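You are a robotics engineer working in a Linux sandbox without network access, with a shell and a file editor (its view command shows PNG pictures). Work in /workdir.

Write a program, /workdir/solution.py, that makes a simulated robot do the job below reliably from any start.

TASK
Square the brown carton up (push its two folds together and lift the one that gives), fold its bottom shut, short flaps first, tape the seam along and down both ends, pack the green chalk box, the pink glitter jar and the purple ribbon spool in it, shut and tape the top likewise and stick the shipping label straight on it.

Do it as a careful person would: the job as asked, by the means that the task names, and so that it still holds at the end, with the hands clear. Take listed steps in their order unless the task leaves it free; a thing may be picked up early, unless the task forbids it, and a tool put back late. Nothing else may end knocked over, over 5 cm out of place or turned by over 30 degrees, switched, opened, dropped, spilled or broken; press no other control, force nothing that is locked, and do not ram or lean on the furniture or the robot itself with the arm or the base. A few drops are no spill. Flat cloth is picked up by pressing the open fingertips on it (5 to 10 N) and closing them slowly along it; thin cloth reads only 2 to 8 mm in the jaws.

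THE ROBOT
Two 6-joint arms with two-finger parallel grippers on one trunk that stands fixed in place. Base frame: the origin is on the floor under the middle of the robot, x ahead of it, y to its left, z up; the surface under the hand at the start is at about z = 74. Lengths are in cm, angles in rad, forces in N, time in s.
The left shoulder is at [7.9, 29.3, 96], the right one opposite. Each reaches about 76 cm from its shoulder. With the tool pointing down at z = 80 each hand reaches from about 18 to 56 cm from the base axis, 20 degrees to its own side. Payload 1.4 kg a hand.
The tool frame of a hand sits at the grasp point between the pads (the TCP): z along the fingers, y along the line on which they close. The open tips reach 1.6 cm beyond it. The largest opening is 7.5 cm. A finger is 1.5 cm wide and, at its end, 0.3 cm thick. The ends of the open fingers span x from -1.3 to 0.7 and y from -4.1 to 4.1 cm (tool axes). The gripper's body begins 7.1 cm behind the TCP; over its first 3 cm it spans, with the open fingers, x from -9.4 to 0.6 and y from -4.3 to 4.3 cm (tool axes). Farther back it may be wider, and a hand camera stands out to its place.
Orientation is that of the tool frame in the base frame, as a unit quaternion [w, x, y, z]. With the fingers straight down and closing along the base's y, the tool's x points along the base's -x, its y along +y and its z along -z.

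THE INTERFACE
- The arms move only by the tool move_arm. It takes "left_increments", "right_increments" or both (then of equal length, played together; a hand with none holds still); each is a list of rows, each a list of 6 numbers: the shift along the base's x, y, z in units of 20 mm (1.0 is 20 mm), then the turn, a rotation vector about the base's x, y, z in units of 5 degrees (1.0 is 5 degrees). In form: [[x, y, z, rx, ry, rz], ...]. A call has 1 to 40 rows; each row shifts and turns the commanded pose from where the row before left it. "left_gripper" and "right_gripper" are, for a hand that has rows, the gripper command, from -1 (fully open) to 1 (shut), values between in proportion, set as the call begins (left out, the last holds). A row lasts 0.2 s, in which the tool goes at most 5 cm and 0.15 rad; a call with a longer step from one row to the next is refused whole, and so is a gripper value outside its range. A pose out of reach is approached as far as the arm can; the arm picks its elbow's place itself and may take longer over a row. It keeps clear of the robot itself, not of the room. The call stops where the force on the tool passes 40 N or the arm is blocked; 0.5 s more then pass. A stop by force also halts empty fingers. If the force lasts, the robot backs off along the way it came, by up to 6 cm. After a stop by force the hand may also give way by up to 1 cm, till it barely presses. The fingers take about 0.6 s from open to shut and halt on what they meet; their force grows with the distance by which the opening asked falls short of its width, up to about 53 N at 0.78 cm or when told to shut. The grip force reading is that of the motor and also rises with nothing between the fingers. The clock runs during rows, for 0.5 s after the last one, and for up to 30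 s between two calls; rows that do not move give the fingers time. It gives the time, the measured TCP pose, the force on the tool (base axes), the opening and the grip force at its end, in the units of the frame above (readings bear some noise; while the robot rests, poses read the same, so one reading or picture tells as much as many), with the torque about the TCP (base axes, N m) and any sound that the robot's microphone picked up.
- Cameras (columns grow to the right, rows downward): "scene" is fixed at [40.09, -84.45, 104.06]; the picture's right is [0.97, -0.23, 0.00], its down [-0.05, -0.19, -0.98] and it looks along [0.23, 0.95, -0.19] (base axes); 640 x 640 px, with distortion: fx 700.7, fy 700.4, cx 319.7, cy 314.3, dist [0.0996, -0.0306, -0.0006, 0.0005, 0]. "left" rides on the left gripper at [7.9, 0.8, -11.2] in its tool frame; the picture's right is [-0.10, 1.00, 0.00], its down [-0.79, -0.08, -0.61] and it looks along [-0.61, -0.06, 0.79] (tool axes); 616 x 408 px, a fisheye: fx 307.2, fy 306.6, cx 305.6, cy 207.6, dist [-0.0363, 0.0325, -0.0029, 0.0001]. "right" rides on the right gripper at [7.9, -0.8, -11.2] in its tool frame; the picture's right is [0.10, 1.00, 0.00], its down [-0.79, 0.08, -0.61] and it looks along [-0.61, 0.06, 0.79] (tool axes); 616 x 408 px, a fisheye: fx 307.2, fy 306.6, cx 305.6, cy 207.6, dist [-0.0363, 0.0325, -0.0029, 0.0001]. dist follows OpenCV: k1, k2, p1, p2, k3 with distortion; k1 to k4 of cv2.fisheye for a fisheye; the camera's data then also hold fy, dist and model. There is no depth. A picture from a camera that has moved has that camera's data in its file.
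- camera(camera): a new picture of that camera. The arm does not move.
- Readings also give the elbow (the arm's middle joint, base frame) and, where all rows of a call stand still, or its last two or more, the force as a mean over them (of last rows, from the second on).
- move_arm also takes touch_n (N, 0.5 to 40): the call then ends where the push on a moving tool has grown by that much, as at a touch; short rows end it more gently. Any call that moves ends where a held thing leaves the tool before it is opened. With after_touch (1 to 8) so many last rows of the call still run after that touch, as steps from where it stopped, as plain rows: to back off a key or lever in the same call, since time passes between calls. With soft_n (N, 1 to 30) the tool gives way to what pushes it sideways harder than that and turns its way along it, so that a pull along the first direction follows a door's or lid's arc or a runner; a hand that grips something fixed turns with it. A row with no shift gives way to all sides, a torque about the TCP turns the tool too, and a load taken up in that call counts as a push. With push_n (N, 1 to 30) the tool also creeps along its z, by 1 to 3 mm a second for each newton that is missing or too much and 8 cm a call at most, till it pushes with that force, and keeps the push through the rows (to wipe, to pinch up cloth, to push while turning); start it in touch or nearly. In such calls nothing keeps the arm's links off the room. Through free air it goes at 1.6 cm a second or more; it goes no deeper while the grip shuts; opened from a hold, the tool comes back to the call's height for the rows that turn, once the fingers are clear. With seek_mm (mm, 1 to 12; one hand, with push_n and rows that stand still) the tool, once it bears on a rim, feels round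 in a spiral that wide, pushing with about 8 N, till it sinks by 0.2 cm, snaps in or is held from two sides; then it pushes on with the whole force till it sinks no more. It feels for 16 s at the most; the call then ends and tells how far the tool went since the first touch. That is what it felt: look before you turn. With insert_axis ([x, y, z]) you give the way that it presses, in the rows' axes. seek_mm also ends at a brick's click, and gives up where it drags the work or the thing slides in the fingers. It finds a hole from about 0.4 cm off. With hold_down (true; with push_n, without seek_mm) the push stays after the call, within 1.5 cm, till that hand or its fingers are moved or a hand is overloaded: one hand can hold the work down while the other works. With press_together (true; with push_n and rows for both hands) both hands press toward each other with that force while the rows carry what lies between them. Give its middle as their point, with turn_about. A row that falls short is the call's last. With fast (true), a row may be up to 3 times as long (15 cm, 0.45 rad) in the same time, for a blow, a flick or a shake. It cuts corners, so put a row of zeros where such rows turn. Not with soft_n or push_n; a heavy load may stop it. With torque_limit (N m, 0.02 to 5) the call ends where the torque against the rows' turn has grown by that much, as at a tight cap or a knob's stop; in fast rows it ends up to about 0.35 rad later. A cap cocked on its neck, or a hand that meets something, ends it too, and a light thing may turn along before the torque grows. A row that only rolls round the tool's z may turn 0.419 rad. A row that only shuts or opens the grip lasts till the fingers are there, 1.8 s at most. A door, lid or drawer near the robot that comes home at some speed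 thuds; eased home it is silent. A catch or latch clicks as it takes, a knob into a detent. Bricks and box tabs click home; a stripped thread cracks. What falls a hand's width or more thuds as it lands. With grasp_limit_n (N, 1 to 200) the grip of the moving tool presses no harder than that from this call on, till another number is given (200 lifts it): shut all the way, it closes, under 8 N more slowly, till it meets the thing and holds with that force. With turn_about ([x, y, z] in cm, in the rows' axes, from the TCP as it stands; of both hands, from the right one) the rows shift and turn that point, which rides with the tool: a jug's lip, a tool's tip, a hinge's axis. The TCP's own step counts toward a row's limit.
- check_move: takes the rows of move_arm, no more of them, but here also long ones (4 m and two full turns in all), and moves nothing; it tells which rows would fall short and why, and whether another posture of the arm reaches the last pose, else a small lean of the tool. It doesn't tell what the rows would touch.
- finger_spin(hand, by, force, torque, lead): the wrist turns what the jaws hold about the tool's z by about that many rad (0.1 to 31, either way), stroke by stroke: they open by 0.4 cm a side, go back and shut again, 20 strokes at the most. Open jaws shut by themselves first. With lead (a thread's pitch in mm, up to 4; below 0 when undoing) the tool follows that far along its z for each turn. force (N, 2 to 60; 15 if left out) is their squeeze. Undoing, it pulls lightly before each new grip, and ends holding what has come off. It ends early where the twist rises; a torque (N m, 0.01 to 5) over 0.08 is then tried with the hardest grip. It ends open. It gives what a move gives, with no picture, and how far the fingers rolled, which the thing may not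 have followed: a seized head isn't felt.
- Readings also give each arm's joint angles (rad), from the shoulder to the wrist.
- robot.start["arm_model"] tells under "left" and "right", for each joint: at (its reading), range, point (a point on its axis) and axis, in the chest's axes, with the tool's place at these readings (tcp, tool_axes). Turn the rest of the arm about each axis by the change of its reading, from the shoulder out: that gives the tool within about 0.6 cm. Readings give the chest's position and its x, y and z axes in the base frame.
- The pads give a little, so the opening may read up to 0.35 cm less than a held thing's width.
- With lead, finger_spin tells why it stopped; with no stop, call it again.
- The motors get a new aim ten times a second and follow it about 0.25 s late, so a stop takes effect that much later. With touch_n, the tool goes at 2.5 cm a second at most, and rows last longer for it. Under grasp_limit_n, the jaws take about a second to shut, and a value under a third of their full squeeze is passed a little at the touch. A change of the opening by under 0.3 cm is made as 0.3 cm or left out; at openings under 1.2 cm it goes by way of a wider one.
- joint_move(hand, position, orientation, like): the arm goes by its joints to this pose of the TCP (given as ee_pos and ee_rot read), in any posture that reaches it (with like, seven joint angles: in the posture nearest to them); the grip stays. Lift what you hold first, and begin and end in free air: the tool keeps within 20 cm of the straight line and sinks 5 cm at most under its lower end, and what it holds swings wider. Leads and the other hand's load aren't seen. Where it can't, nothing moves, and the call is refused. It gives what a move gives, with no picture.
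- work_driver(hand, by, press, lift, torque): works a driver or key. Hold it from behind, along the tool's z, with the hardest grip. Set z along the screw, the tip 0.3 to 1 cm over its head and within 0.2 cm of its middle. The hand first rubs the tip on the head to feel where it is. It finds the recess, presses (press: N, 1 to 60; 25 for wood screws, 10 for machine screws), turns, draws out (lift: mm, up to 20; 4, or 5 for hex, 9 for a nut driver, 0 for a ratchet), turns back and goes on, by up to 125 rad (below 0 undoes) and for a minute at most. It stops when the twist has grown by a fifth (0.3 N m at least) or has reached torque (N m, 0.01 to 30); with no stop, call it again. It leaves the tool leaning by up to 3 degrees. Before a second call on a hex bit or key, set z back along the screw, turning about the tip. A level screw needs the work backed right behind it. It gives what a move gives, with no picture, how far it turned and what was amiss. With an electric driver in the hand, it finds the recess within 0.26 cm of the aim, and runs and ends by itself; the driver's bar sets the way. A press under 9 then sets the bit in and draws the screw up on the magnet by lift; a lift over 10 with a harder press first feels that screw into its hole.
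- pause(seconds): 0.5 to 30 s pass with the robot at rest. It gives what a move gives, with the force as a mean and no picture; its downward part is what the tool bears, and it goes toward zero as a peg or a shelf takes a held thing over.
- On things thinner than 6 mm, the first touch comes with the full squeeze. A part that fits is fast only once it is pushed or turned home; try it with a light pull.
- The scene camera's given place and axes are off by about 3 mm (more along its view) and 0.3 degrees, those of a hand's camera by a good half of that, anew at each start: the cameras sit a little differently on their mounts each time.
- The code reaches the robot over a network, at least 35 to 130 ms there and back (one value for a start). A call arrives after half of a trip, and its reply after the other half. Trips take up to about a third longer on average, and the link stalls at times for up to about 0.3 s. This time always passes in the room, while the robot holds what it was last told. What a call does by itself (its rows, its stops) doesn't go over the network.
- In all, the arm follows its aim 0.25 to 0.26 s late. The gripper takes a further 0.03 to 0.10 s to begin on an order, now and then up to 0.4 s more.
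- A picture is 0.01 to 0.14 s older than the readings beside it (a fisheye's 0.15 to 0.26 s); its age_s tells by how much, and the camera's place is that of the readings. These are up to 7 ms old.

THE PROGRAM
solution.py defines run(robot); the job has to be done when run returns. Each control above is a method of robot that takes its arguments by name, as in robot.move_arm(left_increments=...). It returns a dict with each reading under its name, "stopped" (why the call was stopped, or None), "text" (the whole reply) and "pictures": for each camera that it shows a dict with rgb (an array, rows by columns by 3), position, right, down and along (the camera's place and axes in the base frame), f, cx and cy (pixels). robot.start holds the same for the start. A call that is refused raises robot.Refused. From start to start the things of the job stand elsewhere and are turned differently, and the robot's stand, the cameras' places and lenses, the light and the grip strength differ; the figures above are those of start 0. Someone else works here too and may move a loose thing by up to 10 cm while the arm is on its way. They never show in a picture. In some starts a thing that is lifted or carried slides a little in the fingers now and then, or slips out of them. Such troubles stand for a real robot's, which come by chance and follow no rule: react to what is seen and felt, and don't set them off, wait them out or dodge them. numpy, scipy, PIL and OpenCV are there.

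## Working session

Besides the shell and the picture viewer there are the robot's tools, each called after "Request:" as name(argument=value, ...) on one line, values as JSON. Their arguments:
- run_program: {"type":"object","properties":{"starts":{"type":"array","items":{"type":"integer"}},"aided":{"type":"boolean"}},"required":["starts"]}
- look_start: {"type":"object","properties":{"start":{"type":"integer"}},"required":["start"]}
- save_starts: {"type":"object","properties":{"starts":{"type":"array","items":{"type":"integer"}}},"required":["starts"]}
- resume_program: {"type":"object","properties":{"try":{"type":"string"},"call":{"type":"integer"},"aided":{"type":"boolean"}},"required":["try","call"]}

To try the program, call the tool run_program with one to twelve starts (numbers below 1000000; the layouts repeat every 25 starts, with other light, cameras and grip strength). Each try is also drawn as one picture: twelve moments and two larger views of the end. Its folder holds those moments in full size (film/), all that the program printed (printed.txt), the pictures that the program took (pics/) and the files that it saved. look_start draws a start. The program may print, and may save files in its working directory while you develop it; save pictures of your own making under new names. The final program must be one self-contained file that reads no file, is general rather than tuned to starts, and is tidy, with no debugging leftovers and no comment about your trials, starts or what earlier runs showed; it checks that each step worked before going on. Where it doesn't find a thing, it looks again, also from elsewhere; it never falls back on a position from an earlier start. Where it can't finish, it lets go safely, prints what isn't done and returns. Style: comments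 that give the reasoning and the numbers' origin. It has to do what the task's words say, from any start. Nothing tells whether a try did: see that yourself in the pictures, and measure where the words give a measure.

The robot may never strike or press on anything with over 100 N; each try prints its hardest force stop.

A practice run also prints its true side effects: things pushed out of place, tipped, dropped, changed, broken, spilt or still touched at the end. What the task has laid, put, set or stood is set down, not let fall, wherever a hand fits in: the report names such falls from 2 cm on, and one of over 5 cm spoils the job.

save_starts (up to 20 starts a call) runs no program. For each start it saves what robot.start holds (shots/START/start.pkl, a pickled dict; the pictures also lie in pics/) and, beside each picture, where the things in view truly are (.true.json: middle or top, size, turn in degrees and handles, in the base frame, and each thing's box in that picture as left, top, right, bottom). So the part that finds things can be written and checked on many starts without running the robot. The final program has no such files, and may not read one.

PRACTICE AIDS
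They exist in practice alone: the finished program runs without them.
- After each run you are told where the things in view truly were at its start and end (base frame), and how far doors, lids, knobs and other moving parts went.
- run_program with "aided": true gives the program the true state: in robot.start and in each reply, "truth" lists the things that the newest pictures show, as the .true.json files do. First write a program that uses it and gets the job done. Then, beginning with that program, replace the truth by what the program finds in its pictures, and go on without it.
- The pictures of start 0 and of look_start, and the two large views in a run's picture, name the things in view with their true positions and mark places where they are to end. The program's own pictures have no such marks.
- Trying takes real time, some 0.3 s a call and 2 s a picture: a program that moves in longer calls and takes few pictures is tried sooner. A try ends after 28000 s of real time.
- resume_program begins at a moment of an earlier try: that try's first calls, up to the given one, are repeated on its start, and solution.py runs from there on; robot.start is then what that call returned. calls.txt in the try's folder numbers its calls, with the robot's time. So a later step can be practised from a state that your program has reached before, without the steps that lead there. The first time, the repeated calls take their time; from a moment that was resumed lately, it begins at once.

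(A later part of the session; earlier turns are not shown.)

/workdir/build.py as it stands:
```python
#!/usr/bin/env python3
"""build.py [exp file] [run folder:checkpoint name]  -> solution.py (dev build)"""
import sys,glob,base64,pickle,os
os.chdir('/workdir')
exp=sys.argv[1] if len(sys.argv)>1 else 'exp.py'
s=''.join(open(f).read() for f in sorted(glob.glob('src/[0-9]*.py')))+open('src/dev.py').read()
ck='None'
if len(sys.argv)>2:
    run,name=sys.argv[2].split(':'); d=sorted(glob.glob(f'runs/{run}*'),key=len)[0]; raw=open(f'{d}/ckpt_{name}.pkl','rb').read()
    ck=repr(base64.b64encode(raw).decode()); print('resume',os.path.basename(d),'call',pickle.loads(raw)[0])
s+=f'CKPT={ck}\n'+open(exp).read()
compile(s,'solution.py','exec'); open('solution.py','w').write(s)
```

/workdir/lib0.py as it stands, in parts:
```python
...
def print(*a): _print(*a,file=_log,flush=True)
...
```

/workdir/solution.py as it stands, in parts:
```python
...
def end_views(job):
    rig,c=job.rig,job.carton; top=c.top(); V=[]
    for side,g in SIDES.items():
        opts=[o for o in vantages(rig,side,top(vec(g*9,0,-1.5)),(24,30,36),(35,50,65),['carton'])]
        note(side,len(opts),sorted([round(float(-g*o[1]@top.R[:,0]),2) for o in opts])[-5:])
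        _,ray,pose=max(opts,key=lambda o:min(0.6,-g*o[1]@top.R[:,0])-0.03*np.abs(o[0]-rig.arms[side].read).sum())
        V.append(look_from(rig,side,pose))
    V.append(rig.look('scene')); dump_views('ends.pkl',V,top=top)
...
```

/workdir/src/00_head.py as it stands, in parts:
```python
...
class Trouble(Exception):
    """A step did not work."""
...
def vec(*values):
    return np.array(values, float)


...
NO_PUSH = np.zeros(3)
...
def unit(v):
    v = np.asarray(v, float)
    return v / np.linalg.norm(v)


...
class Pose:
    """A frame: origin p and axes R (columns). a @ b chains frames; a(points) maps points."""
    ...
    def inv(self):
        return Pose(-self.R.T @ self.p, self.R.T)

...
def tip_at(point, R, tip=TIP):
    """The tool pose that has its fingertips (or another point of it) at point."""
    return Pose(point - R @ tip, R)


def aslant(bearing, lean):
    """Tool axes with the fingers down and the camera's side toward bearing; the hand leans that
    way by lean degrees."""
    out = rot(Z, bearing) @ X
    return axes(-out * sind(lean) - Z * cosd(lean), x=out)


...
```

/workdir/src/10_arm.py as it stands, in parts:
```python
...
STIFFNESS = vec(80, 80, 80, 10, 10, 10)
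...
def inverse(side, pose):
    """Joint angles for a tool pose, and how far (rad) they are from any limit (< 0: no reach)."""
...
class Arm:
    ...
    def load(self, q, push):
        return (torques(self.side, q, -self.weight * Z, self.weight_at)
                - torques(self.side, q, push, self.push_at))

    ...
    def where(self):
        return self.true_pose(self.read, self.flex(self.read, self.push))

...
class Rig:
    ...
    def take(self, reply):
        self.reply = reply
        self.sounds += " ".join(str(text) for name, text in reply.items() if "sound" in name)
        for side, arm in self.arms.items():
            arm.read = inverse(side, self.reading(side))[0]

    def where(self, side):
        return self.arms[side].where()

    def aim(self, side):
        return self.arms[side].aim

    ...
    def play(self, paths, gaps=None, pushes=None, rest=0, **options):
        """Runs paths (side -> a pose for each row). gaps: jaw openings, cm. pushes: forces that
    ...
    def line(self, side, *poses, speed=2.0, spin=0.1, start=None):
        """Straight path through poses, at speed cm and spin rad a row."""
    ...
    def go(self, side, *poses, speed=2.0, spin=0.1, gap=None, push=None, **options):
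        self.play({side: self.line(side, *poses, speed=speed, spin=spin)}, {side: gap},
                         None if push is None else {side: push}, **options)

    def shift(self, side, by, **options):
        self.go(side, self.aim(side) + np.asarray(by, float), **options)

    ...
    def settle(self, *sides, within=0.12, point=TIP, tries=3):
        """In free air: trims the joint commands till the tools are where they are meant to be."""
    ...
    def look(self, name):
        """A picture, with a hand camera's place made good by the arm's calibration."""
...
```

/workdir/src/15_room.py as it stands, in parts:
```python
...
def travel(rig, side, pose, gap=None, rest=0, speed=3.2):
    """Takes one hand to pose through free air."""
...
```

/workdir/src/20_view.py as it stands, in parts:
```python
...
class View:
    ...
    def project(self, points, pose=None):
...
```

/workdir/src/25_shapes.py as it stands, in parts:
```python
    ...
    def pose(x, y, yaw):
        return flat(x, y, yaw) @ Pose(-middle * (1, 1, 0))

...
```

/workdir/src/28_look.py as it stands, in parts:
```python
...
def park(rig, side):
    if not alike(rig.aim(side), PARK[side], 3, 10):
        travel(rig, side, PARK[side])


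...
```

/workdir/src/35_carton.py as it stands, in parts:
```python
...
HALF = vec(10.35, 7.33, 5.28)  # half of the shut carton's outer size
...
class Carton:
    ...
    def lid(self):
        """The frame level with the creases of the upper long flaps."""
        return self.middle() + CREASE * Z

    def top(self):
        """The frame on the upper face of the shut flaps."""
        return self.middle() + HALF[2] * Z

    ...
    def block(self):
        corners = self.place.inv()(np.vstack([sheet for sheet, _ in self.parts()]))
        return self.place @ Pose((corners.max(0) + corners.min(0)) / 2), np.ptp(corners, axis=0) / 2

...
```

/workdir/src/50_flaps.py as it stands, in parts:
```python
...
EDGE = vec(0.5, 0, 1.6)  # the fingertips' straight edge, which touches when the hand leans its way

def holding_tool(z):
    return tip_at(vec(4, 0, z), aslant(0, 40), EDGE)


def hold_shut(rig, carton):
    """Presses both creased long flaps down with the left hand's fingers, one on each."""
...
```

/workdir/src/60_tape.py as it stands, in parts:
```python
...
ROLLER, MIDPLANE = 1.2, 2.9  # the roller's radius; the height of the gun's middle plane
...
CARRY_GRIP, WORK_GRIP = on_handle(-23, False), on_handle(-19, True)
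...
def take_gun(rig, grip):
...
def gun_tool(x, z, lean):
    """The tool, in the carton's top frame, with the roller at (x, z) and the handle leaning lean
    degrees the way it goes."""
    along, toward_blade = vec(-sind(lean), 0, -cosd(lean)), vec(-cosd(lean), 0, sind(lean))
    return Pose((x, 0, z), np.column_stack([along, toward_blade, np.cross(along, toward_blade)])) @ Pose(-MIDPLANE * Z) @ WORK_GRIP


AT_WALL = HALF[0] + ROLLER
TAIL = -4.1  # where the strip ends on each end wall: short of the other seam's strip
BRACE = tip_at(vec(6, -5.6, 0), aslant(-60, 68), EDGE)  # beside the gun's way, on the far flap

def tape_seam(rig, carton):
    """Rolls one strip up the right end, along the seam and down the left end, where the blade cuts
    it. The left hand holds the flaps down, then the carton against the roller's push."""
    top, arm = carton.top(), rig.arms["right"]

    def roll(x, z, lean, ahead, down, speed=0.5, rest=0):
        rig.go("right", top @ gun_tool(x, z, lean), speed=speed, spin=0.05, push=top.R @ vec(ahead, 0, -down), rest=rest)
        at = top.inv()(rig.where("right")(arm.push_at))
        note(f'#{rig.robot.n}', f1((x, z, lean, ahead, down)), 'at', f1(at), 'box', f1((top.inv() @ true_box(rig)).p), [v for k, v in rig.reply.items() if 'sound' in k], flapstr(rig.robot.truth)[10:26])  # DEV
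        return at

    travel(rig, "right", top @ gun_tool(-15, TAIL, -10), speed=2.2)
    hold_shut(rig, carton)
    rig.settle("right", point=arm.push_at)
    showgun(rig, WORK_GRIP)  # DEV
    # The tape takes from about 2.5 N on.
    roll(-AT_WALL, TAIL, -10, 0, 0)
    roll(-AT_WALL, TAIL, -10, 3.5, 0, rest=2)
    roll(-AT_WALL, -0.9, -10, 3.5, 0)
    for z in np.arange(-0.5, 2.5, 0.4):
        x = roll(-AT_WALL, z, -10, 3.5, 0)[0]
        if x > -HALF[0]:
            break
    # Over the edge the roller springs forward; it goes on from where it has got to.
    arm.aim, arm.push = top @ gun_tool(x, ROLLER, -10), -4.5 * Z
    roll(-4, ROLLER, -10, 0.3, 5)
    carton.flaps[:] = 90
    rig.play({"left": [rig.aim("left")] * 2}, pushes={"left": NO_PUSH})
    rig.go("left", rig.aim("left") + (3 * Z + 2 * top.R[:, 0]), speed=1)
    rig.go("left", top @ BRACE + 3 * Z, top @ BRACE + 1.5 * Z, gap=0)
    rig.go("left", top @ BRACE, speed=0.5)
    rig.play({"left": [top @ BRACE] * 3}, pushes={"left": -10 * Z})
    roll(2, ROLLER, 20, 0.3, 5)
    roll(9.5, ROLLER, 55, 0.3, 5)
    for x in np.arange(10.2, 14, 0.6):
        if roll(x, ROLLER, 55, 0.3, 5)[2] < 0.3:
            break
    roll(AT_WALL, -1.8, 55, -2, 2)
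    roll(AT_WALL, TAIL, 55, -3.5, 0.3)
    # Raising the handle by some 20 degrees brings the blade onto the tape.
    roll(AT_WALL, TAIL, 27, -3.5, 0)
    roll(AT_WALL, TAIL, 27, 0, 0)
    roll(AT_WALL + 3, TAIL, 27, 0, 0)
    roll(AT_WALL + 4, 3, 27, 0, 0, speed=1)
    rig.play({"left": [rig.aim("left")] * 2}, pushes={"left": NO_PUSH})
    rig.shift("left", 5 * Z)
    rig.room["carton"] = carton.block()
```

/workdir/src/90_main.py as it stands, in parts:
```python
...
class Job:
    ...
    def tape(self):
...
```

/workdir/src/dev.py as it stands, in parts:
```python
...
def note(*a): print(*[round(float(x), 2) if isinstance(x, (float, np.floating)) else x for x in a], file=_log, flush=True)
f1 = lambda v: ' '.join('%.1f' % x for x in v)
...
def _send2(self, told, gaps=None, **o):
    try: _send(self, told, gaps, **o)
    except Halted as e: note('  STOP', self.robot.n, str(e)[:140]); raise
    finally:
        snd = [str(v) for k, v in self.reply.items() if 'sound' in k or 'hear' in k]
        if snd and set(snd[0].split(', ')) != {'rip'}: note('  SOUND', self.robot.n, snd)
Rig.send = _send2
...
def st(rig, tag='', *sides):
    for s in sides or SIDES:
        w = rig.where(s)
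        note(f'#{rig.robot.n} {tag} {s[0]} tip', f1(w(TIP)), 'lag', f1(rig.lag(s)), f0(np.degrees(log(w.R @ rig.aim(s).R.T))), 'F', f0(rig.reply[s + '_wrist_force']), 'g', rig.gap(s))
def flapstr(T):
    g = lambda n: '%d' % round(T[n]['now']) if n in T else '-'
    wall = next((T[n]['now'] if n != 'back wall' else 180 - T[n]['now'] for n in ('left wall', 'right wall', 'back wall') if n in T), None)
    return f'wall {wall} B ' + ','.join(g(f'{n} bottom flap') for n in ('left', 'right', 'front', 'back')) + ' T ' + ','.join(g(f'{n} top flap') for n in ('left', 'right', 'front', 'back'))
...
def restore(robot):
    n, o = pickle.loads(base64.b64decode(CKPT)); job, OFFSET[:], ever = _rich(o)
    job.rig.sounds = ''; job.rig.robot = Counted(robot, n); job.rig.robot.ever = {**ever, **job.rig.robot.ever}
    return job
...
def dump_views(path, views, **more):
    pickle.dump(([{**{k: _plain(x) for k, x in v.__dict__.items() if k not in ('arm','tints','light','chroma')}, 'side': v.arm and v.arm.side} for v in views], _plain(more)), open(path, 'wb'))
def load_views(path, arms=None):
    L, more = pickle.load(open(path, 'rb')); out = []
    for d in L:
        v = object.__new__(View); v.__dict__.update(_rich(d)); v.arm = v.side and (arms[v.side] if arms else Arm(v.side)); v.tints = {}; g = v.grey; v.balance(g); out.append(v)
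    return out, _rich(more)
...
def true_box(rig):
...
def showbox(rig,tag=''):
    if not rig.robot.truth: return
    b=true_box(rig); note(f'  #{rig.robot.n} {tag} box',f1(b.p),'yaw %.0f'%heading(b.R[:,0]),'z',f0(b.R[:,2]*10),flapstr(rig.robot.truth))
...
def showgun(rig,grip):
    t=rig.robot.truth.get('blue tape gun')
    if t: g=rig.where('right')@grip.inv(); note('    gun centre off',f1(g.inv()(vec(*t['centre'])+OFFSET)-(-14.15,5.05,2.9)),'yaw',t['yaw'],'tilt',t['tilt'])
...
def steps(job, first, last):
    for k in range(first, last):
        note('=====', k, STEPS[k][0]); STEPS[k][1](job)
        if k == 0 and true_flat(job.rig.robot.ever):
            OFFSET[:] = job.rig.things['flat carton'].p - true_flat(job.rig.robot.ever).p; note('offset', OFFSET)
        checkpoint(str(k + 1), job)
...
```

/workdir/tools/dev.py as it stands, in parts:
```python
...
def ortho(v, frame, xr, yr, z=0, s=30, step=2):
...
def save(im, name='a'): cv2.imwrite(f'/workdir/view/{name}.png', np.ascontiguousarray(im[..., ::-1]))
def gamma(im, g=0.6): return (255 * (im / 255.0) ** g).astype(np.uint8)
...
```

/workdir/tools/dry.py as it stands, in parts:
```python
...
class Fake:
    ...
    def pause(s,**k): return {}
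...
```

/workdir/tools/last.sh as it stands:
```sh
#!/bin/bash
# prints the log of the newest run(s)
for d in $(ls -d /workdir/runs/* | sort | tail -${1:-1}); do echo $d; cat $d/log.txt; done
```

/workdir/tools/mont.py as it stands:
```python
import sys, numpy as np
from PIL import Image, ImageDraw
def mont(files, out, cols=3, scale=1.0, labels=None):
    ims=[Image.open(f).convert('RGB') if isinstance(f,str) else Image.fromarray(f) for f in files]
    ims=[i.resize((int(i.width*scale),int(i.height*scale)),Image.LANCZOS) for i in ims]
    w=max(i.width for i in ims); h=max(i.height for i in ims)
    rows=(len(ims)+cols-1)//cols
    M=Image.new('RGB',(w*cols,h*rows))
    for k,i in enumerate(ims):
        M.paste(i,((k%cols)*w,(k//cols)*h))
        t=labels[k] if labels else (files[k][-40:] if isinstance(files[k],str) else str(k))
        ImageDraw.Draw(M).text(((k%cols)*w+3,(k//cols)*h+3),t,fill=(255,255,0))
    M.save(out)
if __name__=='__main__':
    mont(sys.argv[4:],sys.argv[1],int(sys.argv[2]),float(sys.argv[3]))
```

```bash
cd /workdir; tools/last.sh | cut -c1-190
```

```text
/workdir/runs/073_start8
===== 5 tape its bottom
  sees gun [ 58.7 -67.1  10. ] 0.72 2
  hover gun [0.2 0.1 1. ] 0.7
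#216 gun r tip 39.9 -67.1 75.0 lag 0.2 0.1 0.1 (0 0 0) F (1 -1 3) g 2.18
    gun centre off -0.3 -0.2 0.1 yaw 12.0 tilt 1
  !! margin 219 left -0.0 [0.8 1.1 0.2 1.2 1.6 0.1]
  confirm [-0.2  0.1  0.8] 0.95 0.94
#224 down l tip 45.2 -15.2 93.6 lag -0.2 -0.3 1.4 (-1 -1 0) F (2 -1 12) g 3.99
  #224  box 48.0 -17.2 86.1 yaw 137 z (0 0 -10) wall 87.5 B 92,99,74,78 T 0,-,0,-
#225 down l tip 45.2 -15.1 92.9 lag -0.2 -0.3 1.1 (-1 0 0) F (-3 2 15) g 1.79
  #225  box 48.1 -17.1 86.1 yaw 137 z (0 0 -10) wall 87.2 B 92,99,85,84 T 0,-,1,-
    gun centre off -1.2 0.1 -0.1 yaw 128.0 tilt 91
#229 -11.5 -4.1 -10.0 0.0 0.0 at -11.6 0.2 -4.1 box 0.0 -0.2 -5.3 [] B 92,99,85,84 T 
#230 -11.5 -4.1 -10.0 3.5 0.0 at -11.2 0.1 -4.1 box 0.0 -0.2 -5.3 [] B 92,99,85,84 T 
#231 -11.5 -0.9 -10.0 3.5 0.0 at -11.2 0.2 -1.1 box 0.0 -0.2 -5.3 [] B 92,99,85,84 T 
#232 -11.5 -0.5 -10.0 3.5 0.0 at -10.8 0.1 -0.5 box 0.0 -0.2 -5.3 [] B 92,99,85,84 T 
#233 -11.5 -0.1 -10.0 3.5 0.0 at -10.8 0.1 -0.1 box 0.0 -0.2 -5.3 [] B 92,99,85,84 T 
#234 -11.5 0.3 -10.0 3.5 0.0 at -10.7 0.1 0.3 box 0.0 -0.2 -5.3 [] B 92,99,85,84 T 
#235 -11.5 0.7 -10.0 3.5 0.0 at -7.3 0.5 1.3 box 0.0 -0.2 -5.3 [] B 92,99,85,84 T 
#236 -4.0 1.2 -10.0 0.3 5.0 at -4.4 0.1 1.2 box 0.0 -0.2 -5.3 [] B 92,99,85,84 T 
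  SOUND 242 ['snap, rip, rip, rip, rip']
#242 2.0 1.2 20.0 0.3 5.0 at 2.4 0.4 0.9 box 0.5 -0.2 -5.3 [] B 92,99,87,86 T 
#243 9.5 1.2 55.0 0.3 5.0 at 9.4 0.2 0.9 box 0.6 -0.3 -5.3 [] B 92,99,87,86 T 
#244 10.2 1.2 55.0 0.3 5.0 at 10.1 0.3 0.8 box 0.6 -0.3 -5.3 [] B 92,99,87,86 T 
#245 10.8 1.2 55.0 0.3 5.0 at 12.0 0.8 -1.6 box 0.6 -0.3 -5.3 [] B 92,99,87,86 T 
#246 11.5 -1.8 55.0 -2.0 2.0 at 11.6 1.0 -3.3 box 0.6 -0.3 -5.3 [] B 92,99,87,86 T 
#247 11.5 -4.1 55.0 -3.5 0.3 at 11.7 0.2 -4.2 box 0.6 -0.3 -5.3 [] B 92,99,87,86 T 
  SOUND 248 ['rip, snap']
#248 11.5 -4.1 27.0 -3.5 0.0 at 11.5 0.3 -4.1 box -0.6 0.1 -5.3 [] B 92,99,87,86 T 
#249 11.5 -4.1 27.0 0.0 0.0 at 11.8 0.3 -4.2 box -0.6 0.1 -5.3 [] B 92,99,87,86 T 
#250 14.5 -4.1 27.0 0.0 0.0 at 14.5 0.5 -4.6 box -0.6 0.1 -5.3 [] B 92,99,87,86 T 
#251 15.5 3.0 27.0 0.0 0.0 at 15.4 0.2 3.1 box -0.6 0.1 -5.3 [] B 92,99,87,86 T 
    gun centre off -0.3 -0.1 -0.0 yaw 13.0 tilt 1
  #266 SEE 48.3 -17.7 138.7 S sh 1 (90 90 85 95) q 0.95 | err -0.0 0.1 0.0 1 wall 87.3 B 92,99,87,86 T 0,-,1,-1
CKPT 6 266 555.8
left 154 [0.89, 0.89, 0.89, 0.89, 0.89]
right 146 [0.18, 0.18, 0.18, 0.18, 0.18]
```

```bash
cd /workdir; cat > tools/ends.py <<'E'
exec(open('/workdir/tools/dev.py').read())
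def faces(V,top,s=16):
    L=top@Pose((10.35,0,0),np.column_stack([Y,Z,X])); R=top@Pose((-10.35,0,0),np.column_stack([-Y,Z,-X]))
    def best(f,p): return max(V,key=lambda v:(unit(v.pose.p-f(p))@f.R[:,2])/np.linalg.norm(v.pose.p-f(p))**0.5*(v.hidden.max()*0+1))
    return np.hstack([ortho(best(R,vec(0,-3,0)),R,(-8,8),(-12,4),s=s),ortho(best(top,vec(0,0,0)),top,(-12,12),(-8,8),s=s),ortho(best(L,vec(0,-3,0)),L,(-8,8),(-12,4),s=s)])
if __name__=='__main__':
    rows=[]
    for f in sys.argv[1:]:
        V,M=load_views(f); rows.append(faces(V,M['top'] if 'top' in M else M['carton'].top()))
    save(np.vstack(rows))
E
rm -f view/a.png; python3 tools/ends.py runs/073_start8/ends.pkl; grep -n "hear\|sound" runs/073_start8/calls.txt | head -5; ls runs/073_start8; tail -5 runs/073_start8/calls.txt | cut -c1-200
```

```text
calls.txt
ckpt_6.pkl
ends.pkl
film
film.png
log.txt
pics
printed.txt
see_266.pkl
solution.py
tape0.pkl
267 559.3 s move_arm
268 559.4 s camera
269 561.9 s move_arm
270 561.9 s camera
271 562.0 s camera
```

View /workdir/view/a.png

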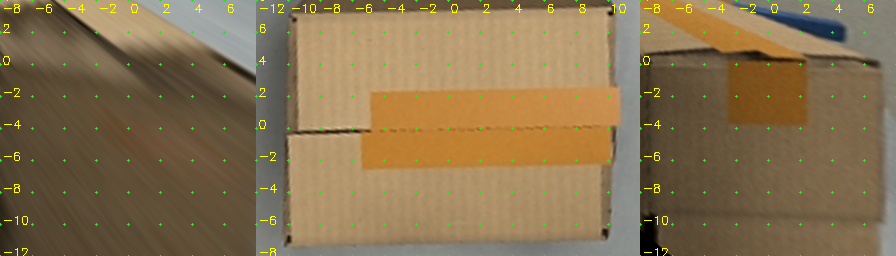

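```bash
cd /workdir; cat > exp.py <<'E'
def experiment(robot):
    job=restore(robot); rig=job.rig; c=job.carton; lid=c.lid(); arm=rig.arms['left']
    def show(tag):
        T=rig.robot.truth; a=[T[n]['now'] for n in ('front bottom flap','back bottom flap','left wall') if n in T]
        note(tag,a,'z %.2f'%(rig.where('left')(EDGE)-lid.p)[2],'tau',((inverse('left',arm.told)[0]-arm.read)*STIFFNESS).round(2).tolist(),'way',arm.way.round(1).tolist())
    park(rig,'right'); hold_shut(rig,c); show('held'); note(list(rig.reply))
    note('model',(-arm.load(arm.read,arm.push)).round(2).tolist(),'q',arm.read.round(2).tolist())
    rig.take(rig.robot.pause(seconds=4)); show('paused')
    t=lid@tip_at(vec(-6,0,0.5),aslant(150,25),EDGE)
    travel(rig,'right',t+4*Z,gap=1.8); rig.go('right',t,speed=0.5); show('touch')
    for F in (3,6,9,12):
        rig.play({'right':[t]*2},pushes={'right':-F*Z},rest=2); show(f'right {F}')
    rig.play({'right':[t]*2},pushes={'right':NO_PUSH}); rig.go('right',t+4*Z); show('off')
E
./build.py exp.py 068_start8:5
```

```text
resume 068_start8 call 203
```

Request:
resume_program(try="068_start8", call=203, aided=true)

```text
start 8: the program ran to its end; ended at 453 s after 16 calls; force stops 0; side effects: prize carton back bottom is still touched; prize carton front bottom is still touched; picture: runs/074_start8/film.png
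truly, at the start (base frame, cm): brown carton middle [47.0, -15.0, 74.2], turned -90.0 degrees; green chalk box middle [43.2, 24.5, 75.2], turned 86.0 degrees; brown carton inside top [42.5, -15.0, 81.3], turned -90.0 degrees; pink glitter jar middle [36.2, 15.4, 75.8], turned -156.0 degrees; purple ribbon spool middle [64.9, 1.5, 75.4], turned -24.0 degrees; shipping label middle [58.8, 12.5, 81.5], turned -90.0 degrees; brown carton left bottom flap middle [38.8, -12.0, 74.8], turned to 0.0 degrees (shut 90.0, open 0.0); brown carton front bottom flap middle [38.4, -15.0, 74.2], turned to 0.0 degrees (shut 90.0, open 0.0); brown carton left wall middle [47.0, -12.0, 74.8], turned to 2.0 degrees (shut 90.0, open 0.0); brown carton back bottom flap middle [38.4, -29.0, 75.1], turned to 0.0 degrees (shut 90.0, open 0.0); brown carton back wall middle [47.0, -29.0, 75.1], turned to 178.0 degrees (shut 90.0, open 0.0); brown carton left top flap middle [55.2, -12.0, 74.8], turned to 0.0 degrees (shut 90.0, open 0.0); label feeder middle [62.1, 12.5, 77.7], turned -90.0 degrees; brown carton front top flap middle [55.6, -15.0, 74.2], turned to 0.0 degrees (shut 90.0, open 0.0); brown carton back top flap middle [55.6, -29.0, 75.1], turned to 0.0 degrees (shut 90.0, open 0.0)
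truly, at the end (base frame, cm): brown carton middle [41.8, -22.1, 86.1], turned -42.0 degrees; green chalk box middle [43.2, 24.5, 75.2], turned 86.0 degrees; brown carton inside top [46.6, -16.8, 90.6], turned -42.0 degrees; pink glitter jar middle [36.2, 15.4, 75.8], turned -156.0 degrees; purple ribbon spool middle [35.3, 32.9, 75.4], turned 15.0 degrees; shipping label middle [58.8, 12.5, 81.5], turned -90.0 degrees; brown carton left bottom flap middle [41.8, -12.7, 90.7], turned to 92.4 degrees (shut 90.0, open 0.0); brown carton front bottom flap middle [44.2, -19.5, 91.2], turned to 90.4 degrees (shut 90.0, open 0.0); brown carton back bottom flap middle [49.5, -14.6, 91.2], turned to 90.6 degrees (shut 90.0, open 0.0); brown carton left wall middle [39.3, -10.2, 86.1], turned to 87.3 degrees (shut 90.0, open 0.0); brown carton back wall middle [51.9, -11.9, 86.1], turned to 92.7 degrees (shut 90.0, open 0.0); brown carton right bottom flap middle [51.9, -21.4, 90.2], turned to 99.1 degrees (shut 90.0, open 0.0); brown carton right wall middle [54.4, -23.8, 86.1], turned to 87.3 degrees (shut 90.0, open 0.0); brown carton left top flap middle [39.3, -10.2, 77.9], turned to 0.0 degrees (shut 90.0, open 0.0); brown carton front top flap middle [41.8, -22.1, 77.5], turned to 1.5 degrees (shut 90.0, open 0.0); brown carton right top flap middle [54.4, -23.9, 77.9], turned to -0.1 degrees (shut 90.0, open 0.0)
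truly, parts that move: brown carton left bottom flap turns from 90 (shut) to 0 (open) degrees: 0 at the start, 0 to 92.4 on the way, 92.4 at the end; brown carton front bottom flap turns from 90 (shut) to 0 (open) degrees: 0 at the start, 0 to 90.4 on the way, 90.4 at the end; brown carton left wall turns from 90 (shut) to 0 (open) degrees: 2 at the start, 2 to 87.4 on the way, 87.3 at the end; brown carton back bottom flap turns from 90 (shut) to 0 (open) degrees: 0 at the start, 0 to 90.6 on the way, 90.6 at the end; brown carton back wall turns from 90 (shut) to 0 (open) degrees: 178 at the start, 92.6 to 178 on the way, 92.7 at the end; brown carton left top flap turns from 90 (shut) to 0 (open) degrees: 0 at the start, 0 to 0 on the way, 0 at the end; brown carton front top flap turns from 90 (shut) to 0 (open) degrees: 0 at the start, 0 to 1.5 on the way, 1.5 at the end; brown carton back top flap turns from 90 (shut) to 0 (open) degrees: 0 at the start, 0 to 1.2 on the way, 0.9 at the end
```

```bash
cd /workdir; tools/last.sh | cut -c1-420
```

```text
/workdir/runs/074_start8
  !! margin 204 left -0.0 [0.8 1.1 0.2 1.2 1.6 0.1]
  confirm [-0.2  0.1  0.8] 0.95 0.95
#209 down l tip 45.4 -15.0 93.4 lag 0.1 -0.1 1.2 (-1 -1 0) F (2 -2 11) g 3.96
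  #209  box 47.6 -17.5 86.1 yaw 138 z (0 0 -10) wall 87.2 B 92,99,78,78 T 0,-,1,1
#210 down l tip 45.5 -14.9 92.4 lag 0.2 -0.1 0.6 (0 -1 0) F (-1 0 16) g 1.73
  #210  box 47.5 -17.5 86.1 yaw 138 z (0 0 -10) wall 87.3 B 92,99,90,90 T 0,-,1,1
held [90.4, 90.4, 87.3] z 0.83 tau [0.0, 7.87, 5.65, 1.12, -0.18, -0.02] way [1.0, 0.9, 1.0, -1.0, 0.5, -1.0]
['stopped', 'text', 'clock', 'left_ee_pos', 'left_ee_rot', 'left_wrist_force', 'left_ft_torque', 'left_finger_gap', 'left_grasp_force', 'left_joint angles', 'left_elbow', 'right_ee_pos', 'right_ee_rot', 'right_wrist_force', 'right_ft_torque', 'right_finger_gap', 'right_grasp_force', 'right_joint angles', 'right_elbow', "left joints allow a turn about the tool's z of", 'chest position', 'chest axes', 'truth', 'picture
model [-0.0, 6.47, 4.18, 1.28, -0.1, 0.01] q [0.85, 0.86, 0.93, 0.75, 1.64, 0.07]
paused [90.4, 90.4, 87.3] z 0.84 tau [0.0, 7.87, 5.69, 1.12, -0.18, -0.02] way [1.0, 0.9, 1.0, -1.0, 0.5, -1.0]
  !! margin 211 right -0.41 [ 0.1  1.1  0.2  1.9  1.1 -1.8]
  !! margin 212 right -0.34 [ 0.1  1.   0.4  1.9  1.1 -1.8]
touch [90.4, 90.5, 87.3] z 0.84 tau [0.02, 7.84, 5.69, 1.13, -0.16, -0.0] way [1.0, 0.9, 1.0, -1.0, 0.5, -1.0]
  !! margin 213 right -0.17 [ 0.1  1.   0.6  1.7  1.1 -1.8]
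right 3 [90.4, 90.6, 87.3] z 0.84 tau [0.02, 7.84, 5.69, 1.13, -0.16, -0.0] way [1.0, 0.9, 1.0, -1.0, 0.5, -1.0]
  !! margin 214 right -0.17 [ 0.1  1.   0.6  1.7  1.1 -1.8]
right 6 [90.4, 90.6, 87.3] z 0.83 tau [0.04, 7.81, 5.72, 1.13, -0.16, -0.0] way [1.0, 0.9, 1.0, -1.0, 0.5, -1.0]
  !! margin 215 right -0.17 [ 0.1  1.   0.6  1.7  1.1 -1.8]
right 9 [90.4, 90.6, 87.3] z 0.83 tau [0.04, 7.74, 5.84, 1.12, -0.16, -0.0] way [1.0, 0.9, 1.0, -1.0, 0.5, -1.0]
  !! margin 216 right -0.17 [ 0.1  1.   0.6  1.7  1.1 -1.8]
right 12 [90.4, 90.6, 87.3] z 0.82 tau [0.08, 7.9, 5.48, 1.16, -0.13, 0.01] way [1.0, 0.9, 1.0, -1.0, 0.5, -1.0]
  !! margin 217 right -0.17 [ 0.1  1.   0.6  1.7  1.1 -1.8]
  !! margin 218 right -0.41 [ 0.1  1.1  0.2  1.9  1.1 -1.8]
off [90.4, 90.6, 87.3] z 0.84 tau [0.06, 7.96, 5.44, 1.16, -0.14, 0.0] way [1.0, 0.9, 1.0, -1.0, 0.5, -1.0]
```

```bash
cd /workdir; rm -f view/a.png; python3 - <<'E'
exec(open('/workdir/tools/dev.py').read())
V,M=load_views('runs/073_start8/ends.pkl'); top=M['top']; ims=[]
def crop(v,p,r=110,k=3):
    c=v.project(p)[0].astype(int); im=cv2.copyMakeBorder(np.ascontiguousarray(v.rgb),r,r,r,r,0)[c[1]:c[1]+2*r,c[0]:c[0]+2*r]; return gamma(cv2.resize(im,(400,400),interpolation=cv2.INTER_CUBIC),0.7)
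ims=[crop(V[2],top(vec(-8,0,-2)),90),crop(V[1],top(vec(-8,0,-2)),90)]
V,M=load_views('runs/068_start8/tape0.pkl'); top=M['carton'].top()
ims.append(crop([v for v in V if v.side is None][0],top(vec(-8,0,-2)),90))
save(np.hstack(ims))
E
```

```text
(no output)
```

View /workdir/view/a.png

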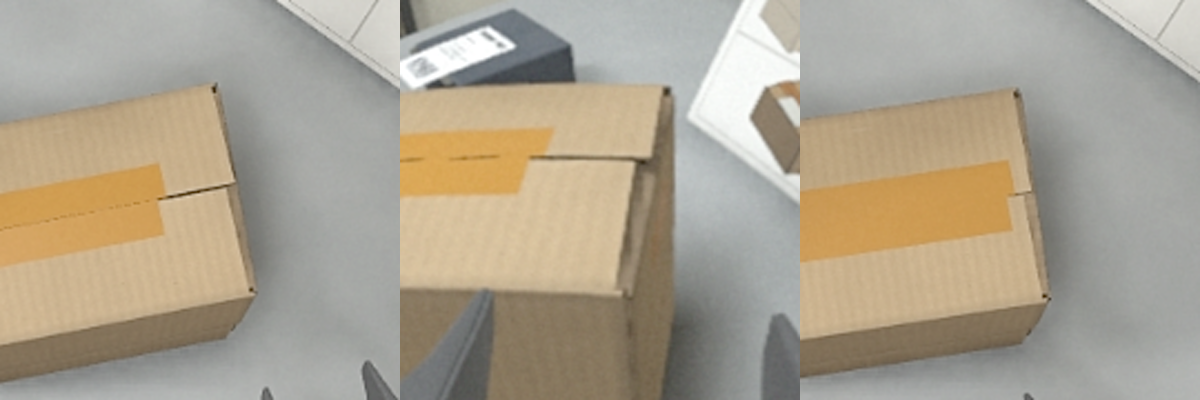

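```bash
cd /workdir; sed -i 's/if "sound" in name)/if "hear" in name)/' src/10_arm.py; sed -i "s/rig.reply.items() if 'sound' in k\]/rig.reply.items() if 'hear' in k]/" src/60_tape.py
cp /tmp/ends.py exp.py; cat >> exp.py <<'E'
def experiment(robot):
    job=restore(robot); rig=job.rig; c=job.carton; lid=c.lid(); top=c.top(); arm=rig.arms['right']
    park(rig,'left'); take_gun(rig,WORK_GRIP)
    def roll(x, z, lean, ahead, down, speed=0.5, rest=0):
        rig.go("right", top @ gun_tool(x, z, lean), speed=speed, spin=0.05, push=top.R @ vec(ahead, 0, -down), rest=rest)
        at = top.inv()(rig.where("right")(arm.push_at))
        note(f'#{rig.robot.n}', f1((x, z, lean, ahead, down)), 'at', f1(at), {k:v for k, v in rig.reply.items() if 'hear' in k}, flapstr(rig.robot.truth)[10:24],'lz %.2f'%(rig.where('left')(EDGE)-lid.p)[2])
        return at
    travel(rig, "right", top @ gun_tool(-15, TAIL, -10), speed=2.2)
    travel(rig, "left", lid @ holding_tool(7.5), gap=7.5)
    rig.go("left", lid @ holding_tool(3.5), speed=0.7)
    rig.go("left", lid @ holding_tool(2), speed=0.4, gap=5.5, push=-4 * Z)
    rig.go("left", lid @ holding_tool(0.6), speed=0.4, gap=4.0, push=-9 * Z)
    rig.settle("right", point=arm.push_at)
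    for k in range(3):
        roll(-AT_WALL, TAIL, -10, 0, 0); roll(-AT_WALL, TAIL, -10, 3.5, 0, rest=2); roll(-AT_WALL, -2.5, -10, 3.5, 0); roll(-AT_WALL, -0.9, -10, 3.5, 0)
        roll(-AT_WALL, -0.9, -10, 0, 0); roll(-15, -0.9, -10, 0, 0); roll(-15, TAIL, -10, 0, 0)
        rig.go("left", lid @ holding_tool(0.2), speed=0.1, gap=(4.0,1.8,1.8)[k], push=-(10,11.5,11.5)[k] * Z, rest=2)
    roll(-19, TAIL, -10, 0, 0)
    V=[rig.look('right'),rig.look('scene')]; dump_views('ends.pkl',V,top=top)
E
./build.py exp.py 068_start8:5
```

```text
resume 068_start8 call 203
```

Request:
resume_program(try="068_start8", call=203, aided=true)

```text
start 8: the program ran to its end; ended at 515 s after 50 calls; force stops 0; side effects: prize carton front bottom is still touched; prize tape gun is still touched; prize carton back bottom is still touched; picture: runs/075_start8/film.png
truly, at the start (base frame, cm): brown carton middle [47.0, -15.0, 74.2], turned -90.0 degrees; green chalk box middle [43.2, 24.5, 75.2], turned 86.0 degrees; brown carton inside top [42.5, -15.0, 81.3], turned -90.0 degrees; pink glitter jar middle [36.2, 15.4, 75.8], turned -156.0 degrees; purple ribbon spool middle [64.9, 1.5, 75.4], turned -24.0 degrees; shipping label middle [58.8, 12.5, 81.5], turned -90.0 degrees; brown carton left bottom flap middle [38.8, -12.0, 74.8], turned to 0.0 degrees (shut 90.0, open 0.0); brown carton front bottom flap middle [38.4, -15.0, 74.2], turned to 0.0 degrees (shut 90.0, open 0.0); brown carton left wall middle [47.0, -12.0, 74.8], turned to 2.0 degrees (shut 90.0, open 0.0); brown carton back bottom flap middle [38.4, -29.0, 75.1], turned to 0.0 degrees (shut 90.0, open 0.0); brown carton back wall middle [47.0, -29.0, 75.1], turned to 178.0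 degrees (shut 90.0, open 0.0); brown carton left top flap middle [55.2, -12.0, 74.8], turned to 0.0 degrees (shut 90.0, open 0.0); label feeder middle [62.1, 12.5, 77.7], turned -90.0 degrees; brown carton front top flap middle [55.6, -15.0, 74.2], turned to 0.0 degrees (shut 90.0, open 0.0); brown carton back top flap middle [55.6, -29.0, 75.1], turned to 0.0 degrees (shut 90.0, open 0.0)
truly, at the end (base frame, cm): brown carton middle [42.3, -21.7, 86.1], turned -43.0 degrees; green chalk box middle [43.2, 24.5, 75.2], turned 86.0 degrees; brown carton inside top [47.2, -16.4, 90.6], turned -43.0 degrees; pink glitter jar middle [36.2, 15.4, 75.8], turned -156.0 degrees; purple ribbon spool middle [35.3, 32.9, 75.4], turned 15.0 degrees; shipping label middle [58.8, 12.5, 81.5], turned -90.0 degrees; brown carton left bottom flap middle [42.4, -12.2, 90.7], turned to 92.2 degrees (shut 90.0, open 0.0); brown carton front bottom flap middle [44.7, -19.0, 91.2], turned to 90.4 degrees (shut 90.0, open 0.0); blue tape gun middle [66.5, -35.1, 101.4], turned 126.0 degrees; brown carton back bottom flap middle [50.1, -14.2, 91.4], turned to 87.3 degrees (shut 90.0, open 0.0); brown carton left wall middle [39.9, -9.7, 86.1], turned to 87.3 degrees (shut 90.0, open 0.0); brown carton right bottom flap middle [52.4, -21.0, 90.2], turned to 99.2 degrees (shut 90.0, open 0.0); brown carton back wall middle [52.5, -11.5, 86.1], turned to 92.7 degrees (shut 90.0, open 0.0); brown carton left top flap middle [39.9, -9.7, 77.9], turned to 0.0 degrees (shut 90.0, open 0.0); brown carton right wall middle [54.9, -23.5, 86.1], turned to 87.3 degrees (shut 90.0, open 0.0); brown carton front top flap middle [42.3, -21.7, 77.5], turned to -0.5 degrees (shut 90.0, open 0.0)
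truly, parts that move: brown carton left bottom flap turns from 90 (shut) to 0 (open) degrees: 0 at the start, 0 to 92.2 on the way, 92.2 at the end; brown carton front bottom flap turns from 90 (shut) to 0 (open) degrees: 0 at the start, 0 to 90.4 on the way, 90.4 at the end; brown carton left wall turns from 90 (shut) to 0 (open) degrees: 2 at the start, 2 to 87.4 on the way, 87.3 at the end; brown carton back bottom flap turns from 90 (shut) to 0 (open) degrees: 0 at the start, 0 to 90.5 on the way, 87.3 at the end; brown carton back wall turns from 90 (shut) to 0 (open) degrees: 178 at the start, 92.6 to 178 on the way, 92.7 at the end; brown carton left top flap turns from 90 (shut) to 0 (open) degrees: 0 at the start, 0 to 0 on the way, 0 at the end; brown carton front top flap turns from 90 (shut) to 0 (open) degrees: 0 at the start, -0.6 to 0.8 on the way, -0.5 at the end; brown carton back top flap turns from 90 (shut) to 0 (open) degrees: 0 at the start, 0 to 1.1 on the way, 1.1 at the end
```

```bash
cd /workdir; tools/last.sh | grep -v SOUND | cut -c1-200
```

```text
/workdir/runs/075_start8
  sees gun [ 58.7 -66.9  10.2] 0.71 2
  hover gun [ 0.  -0.   0.6] 0.71
#216 gun r tip 39.5 -67.2 75.1 lag -0.0 -0.0 0.2 (0 0 0) F (-2 3 2) g 2.18
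    gun centre off 0.1 -0.1 -0.1 yaw 12.0 tilt 1
  !! margin 219 left -0.0 [0.8 1.1 0.2 1.2 1.6 0.1]
#227 -11.5 -4.1 -10.0 0.0 0.0 at -11.6 0.1 -4.3 {} B 92,99,76,78  lz 1.88
#228 -11.5 -4.1 -10.0 3.5 0.0 at -11.2 0.3 -4.4 {'heard': 'rip'} B 92,99,76,78  lz 1.87
#229 -11.5 -2.5 -10.0 3.5 0.0 at -11.2 0.3 -3.0 {} B 92,99,76,78  lz 1.86
#230 -11.5 -0.9 -10.0 3.5 0.0 at -11.2 0.3 -1.4 {} B 92,99,77,78  lz 1.83
#231 -11.5 -0.9 -10.0 0.0 0.0 at -11.8 0.0 -1.2 {} B 92,99,77,78  lz 1.82
#232 -15.0 -0.9 -10.0 0.0 0.0 at -14.9 0.0 -0.6 {} B 92,99,77,79  lz 1.77
#233 -15.0 -4.1 -10.0 0.0 0.0 at -15.0 0.1 -3.8 {} B 92,99,77,79  lz 1.75
#235 -11.5 -4.1 -10.0 0.0 0.0 at -11.6 0.2 -4.4 {} B 92,99,90,90  lz 0.75
#236 -11.5 -4.1 -10.0 3.5 0.0 at -11.2 0.2 -4.4 {'heard': 'rip'} B 92,99,90,90  lz 0.75
#237 -11.5 -2.5 -10.0 3.5 0.0 at -11.2 0.2 -2.9 {} B 92,99,90,90  lz 0.75
#238 -11.5 -0.9 -10.0 3.5 0.0 at -11.3 0.2 -1.2 {} B 92,99,90,90  lz 0.75
#239 -11.5 -0.9 -10.0 0.0 0.0 at -11.6 -0.0 -1.1 {} B 92,99,90,90  lz 0.75
#240 -15.0 -0.9 -10.0 0.0 0.0 at -14.9 0.1 -0.6 {} B 92,99,90,90  lz 0.75
#241 -15.0 -4.1 -10.0 0.0 0.0 at -15.1 0.1 -3.7 {} B 92,99,90,90  lz 0.75
#243 -11.5 -4.1 -10.0 0.0 0.0 at -11.5 0.2 -4.4 {} B 92,99,90,88  lz 0.83
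#244 -11.5 -4.1 -10.0 3.5 0.0 at -11.2 0.1 -4.3 {} B 92,99,90,87  lz 0.82
#245 -11.5 -2.5 -10.0 3.5 0.0 at -11.2 0.2 -3.0 {} B 92,99,90,87  lz 0.82
#246 -11.5 -0.9 -10.0 3.5 0.0 at -11.2 0.1 -1.4 {'heard': 'rip'} B 92,99,90,87  lz 0.82
#247 -11.5 -0.9 -10.0 0.0 0.0 at -11.6 -0.1 -1.0 {} B 92,99,90,87  lz 0.83
#248 -15.0 -0.9 -10.0 0.0 0.0 at -14.9 -0.0 -0.7 {} B 92,99,90,87  lz 0.83
#249 -15.0 -4.1 -10.0 0.0 0.0 at -14.9 0.0 -3.7 {} B 92,99,90,87  lz 0.83
#251 -19.0 -4.1 -10.0 0.0 0.0 at -19.0 0.1 -3.8 {} B 92,99,90,87  lz 0.83
```

```bash
cd /workdir; rm -f view/a.png; python3 - <<'E'
exec(open('/workdir/tools/dev.py').read())
V,M=load_views('runs/075_start8/ends.pkl'); top=M['top']; ims=[]
def crop(v,p,r=110,k=3):
    c=v.project(p)[0].astype(int); im=cv2.copyMakeBorder(np.ascontiguousarray(v.rgb),r,r,r,r,0)[c[1]:c[1]+2*r,c[0]:c[0]+2*r]; return gamma(cv2.resize(im,(408,408),interpolation=cv2.INTER_CUBIC),0.7)
print(V[1].pose.p)
save(np.hstack([gamma(V[0].rgb,0.7),crop(V[1],top(vec(-12,0,-2)),120)]))
E
```

```text
[ 31.6 -31.9 175.8]
```

View /workdir/view/a.png

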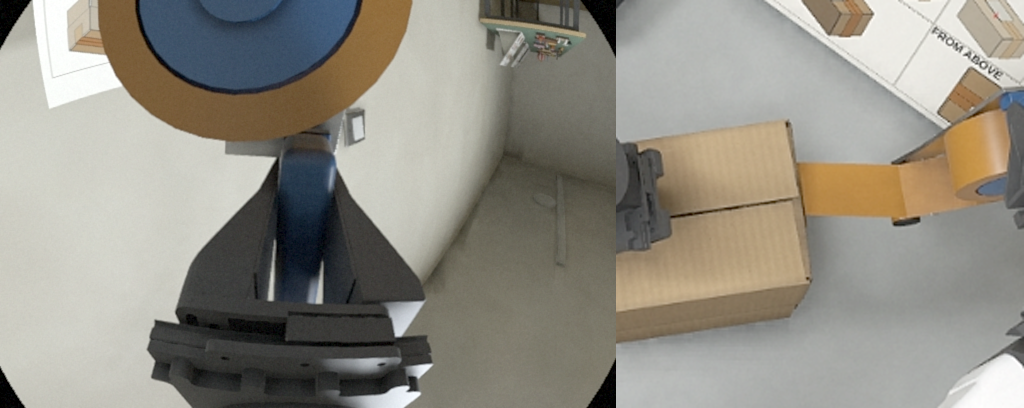

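```bash
cd /workdir
python3 - <<'E'
def sub(f,a,b,n=1):
    s=open(f).read(); assert s.count(a)>=1,(f,a); open(f,'w').write(s.replace(a,b) if n==0 else s.replace(a,b,n))
sub('src/50_flaps.py','''    rig.go("left", lid @ holding_tool(2), speed=0.4, gap=5.5, push=-4 * Z)
    rig.go("left", lid @ holding_tool(0.6), speed=0.4, gap=4.0, push=-9 * Z)
    st(rig, 'down', 'left'); showbox(rig)  # DEV
    rig.go("left", lid @ holding_tool(0.2), speed=0.1, gap=1.8, push=-11.5 * Z, rest=2)
''','''    rig.go("left", lid @ holding_tool(2), speed=0.4, gap=4.0, push=-4 * Z)
    # The fingers now stay as they are: closing, they would drag one flap over the other.
    rig.go("left", lid @ holding_tool(0.2), speed=0.3, push=-HOLD * Z, rest=2)
''')
sub('src/50_flaps.py','''

def holding_tool''','''
HOLD = 11.5  # N; the creases yield to about 10, and at 14 the robot takes the arm for blocked


def holding_tool''')
s=open('src/60_tape.py').read(); i=s.index('def tape_seam')
s=s[:i]+'''def tape_seam(rig, carton):
    """Rolls one strip up the right end, along the seam and down the left end, where the blade cuts
    it. The left hand holds the flaps down, then the carton against the roller's push."""
    top, arm = carton.top(), rig.arms["right"]

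    def roll(x, z, lean, ahead, down, rest=0):
        held = vec(0, 0, rig.arms["left"].push[2]) - 0.6 * ahead * top.R[:, 0]
        rig.play({"right": rig.line("right", top @ gun_tool(x, z, lean), speed=0.5, spin=0.05), "left": [rig.aim("left")]},
                 pushes={"right": top.R @ vec(ahead, 0, -down), "left": held}, rest=rest)
        at = top.inv()(rig.where("right")(arm.push_at))
        note(f'#{rig.robot.n}', f1((x, z, lean, ahead, down)), 'at', f1(at), 'box', f1((top.inv() @ true_box(rig)).p[:2]), rig.reply.get('heard', ''), flapstr(rig.robot.truth)[10:24])  # DEV
        return at

    def lay(x, z, lean, ahead, down, rest=0):
        """The tape sticks only under some 3 N, and then it is heard to rip off the roll."""
        rig.sounds = ""
        for harder in (1, 1.2, 1.4):
            roll(x, z, lean, harder * ahead, harder * down, rest)
            if "snap" in rig.sounds:
                raise Trouble("the tape has torn")
            if "rip" in rig.sounds:
                return
            rest = 2
        raise Trouble("the tape does not stick")

    travel(rig, "right", top @ gun_tool(-15, TAIL, -10), speed=2.2)
    hold_shut(rig, carton)
    rig.settle("right", point=arm.push_at)
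    showgun(rig, WORK_GRIP)  # DEV
    roll(-AT_WALL, TAIL, -10, 0, 0)
    lay(-AT_WALL, TAIL, -10, 5, 0, rest=2)
    lay(-AT_WALL, -0.9, -10, 5, 0)
    # Over the edge the roller springs forward, 1.2 cm for each newton; it goes on from where it has got to.
    for z in np.arange(-0.5, 2.5, 0.4):
        x = roll(-AT_WALL, z, -10, 2.8, 0)[0]
        if x > -HALF[0]:
            break
    arm.aim, arm.push = top @ gun_tool(x, ROLLER - 0.2, -10), -5 * Z
    lay(-4, ROLLER - 0.3, -10, 0.3, 5.5)
    carton.flaps[:] = 90
    rig.play({"left": [rig.aim("left")] * 2}, pushes={"left": NO_PUSH})
    rig.go("left", rig.aim("left") + (3 * Z + 2 * top.R[:, 0]), speed=1)
    rig.go("left", top @ BRACE + 3 * Z, top @ BRACE + 1.5 * Z, gap=0)
    rig.go("left", top @ BRACE, speed=0.5)
    rig.play({"left": [top @ BRACE] * 3}, pushes={"left": -10 * Z})
    lay(2, ROLLER - 0.3, 20, 0.3, 5.5)
    lay(9.3, ROLLER - 0.3, 55, 0.3, 5.5)
    for x in np.arange(9.8, 14, 0.5):
        if roll(x, ROLLER - 0.3, 55, 0.3, 4.5)[2] < -0.3:
            break
    roll(AT_WALL, -1.8, 55, -3, 0.5)
    roll(AT_WALL, -1.9, 55, -5, 0)
    lay(AT_WALL, TAIL, 55, -5, 0)
    # Raising the handle by some 20 degrees brings the blade onto the tape.
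    roll(AT_WALL, TAIL, 27, -3.5, 0)
    roll(AT_WALL, TAIL, 27, 0, 0)
    roll(AT_WALL + 3, TAIL, 27, 0, 0)
    rig.go("right", top @ gun_tool(AT_WALL + 4, 3, 27), speed=1)
    rig.play({"left": [rig.aim("left")] * 2}, pushes={"left": NO_PUSH})
    rig.shift("left", 5 * Z)
    rig.room["carton"] = carton.block()
'''
open('src/60_tape.py','w').write(s)
sub('src/dev.py',"if snd and set(snd[0].split(', ')) != {'rip'}:","if snd and set(snd[0].split(', ')) - {'rip', 'snap'}:")
E
cp /tmp/ends.py exp.py; cat >> exp.py <<'E'
def experiment(robot):
    job=restore(robot); steps(job,5,6); end_views(job)
E
./build.py exp.py 068_start8:5
```

```text
resume 068_start8 call 203
```

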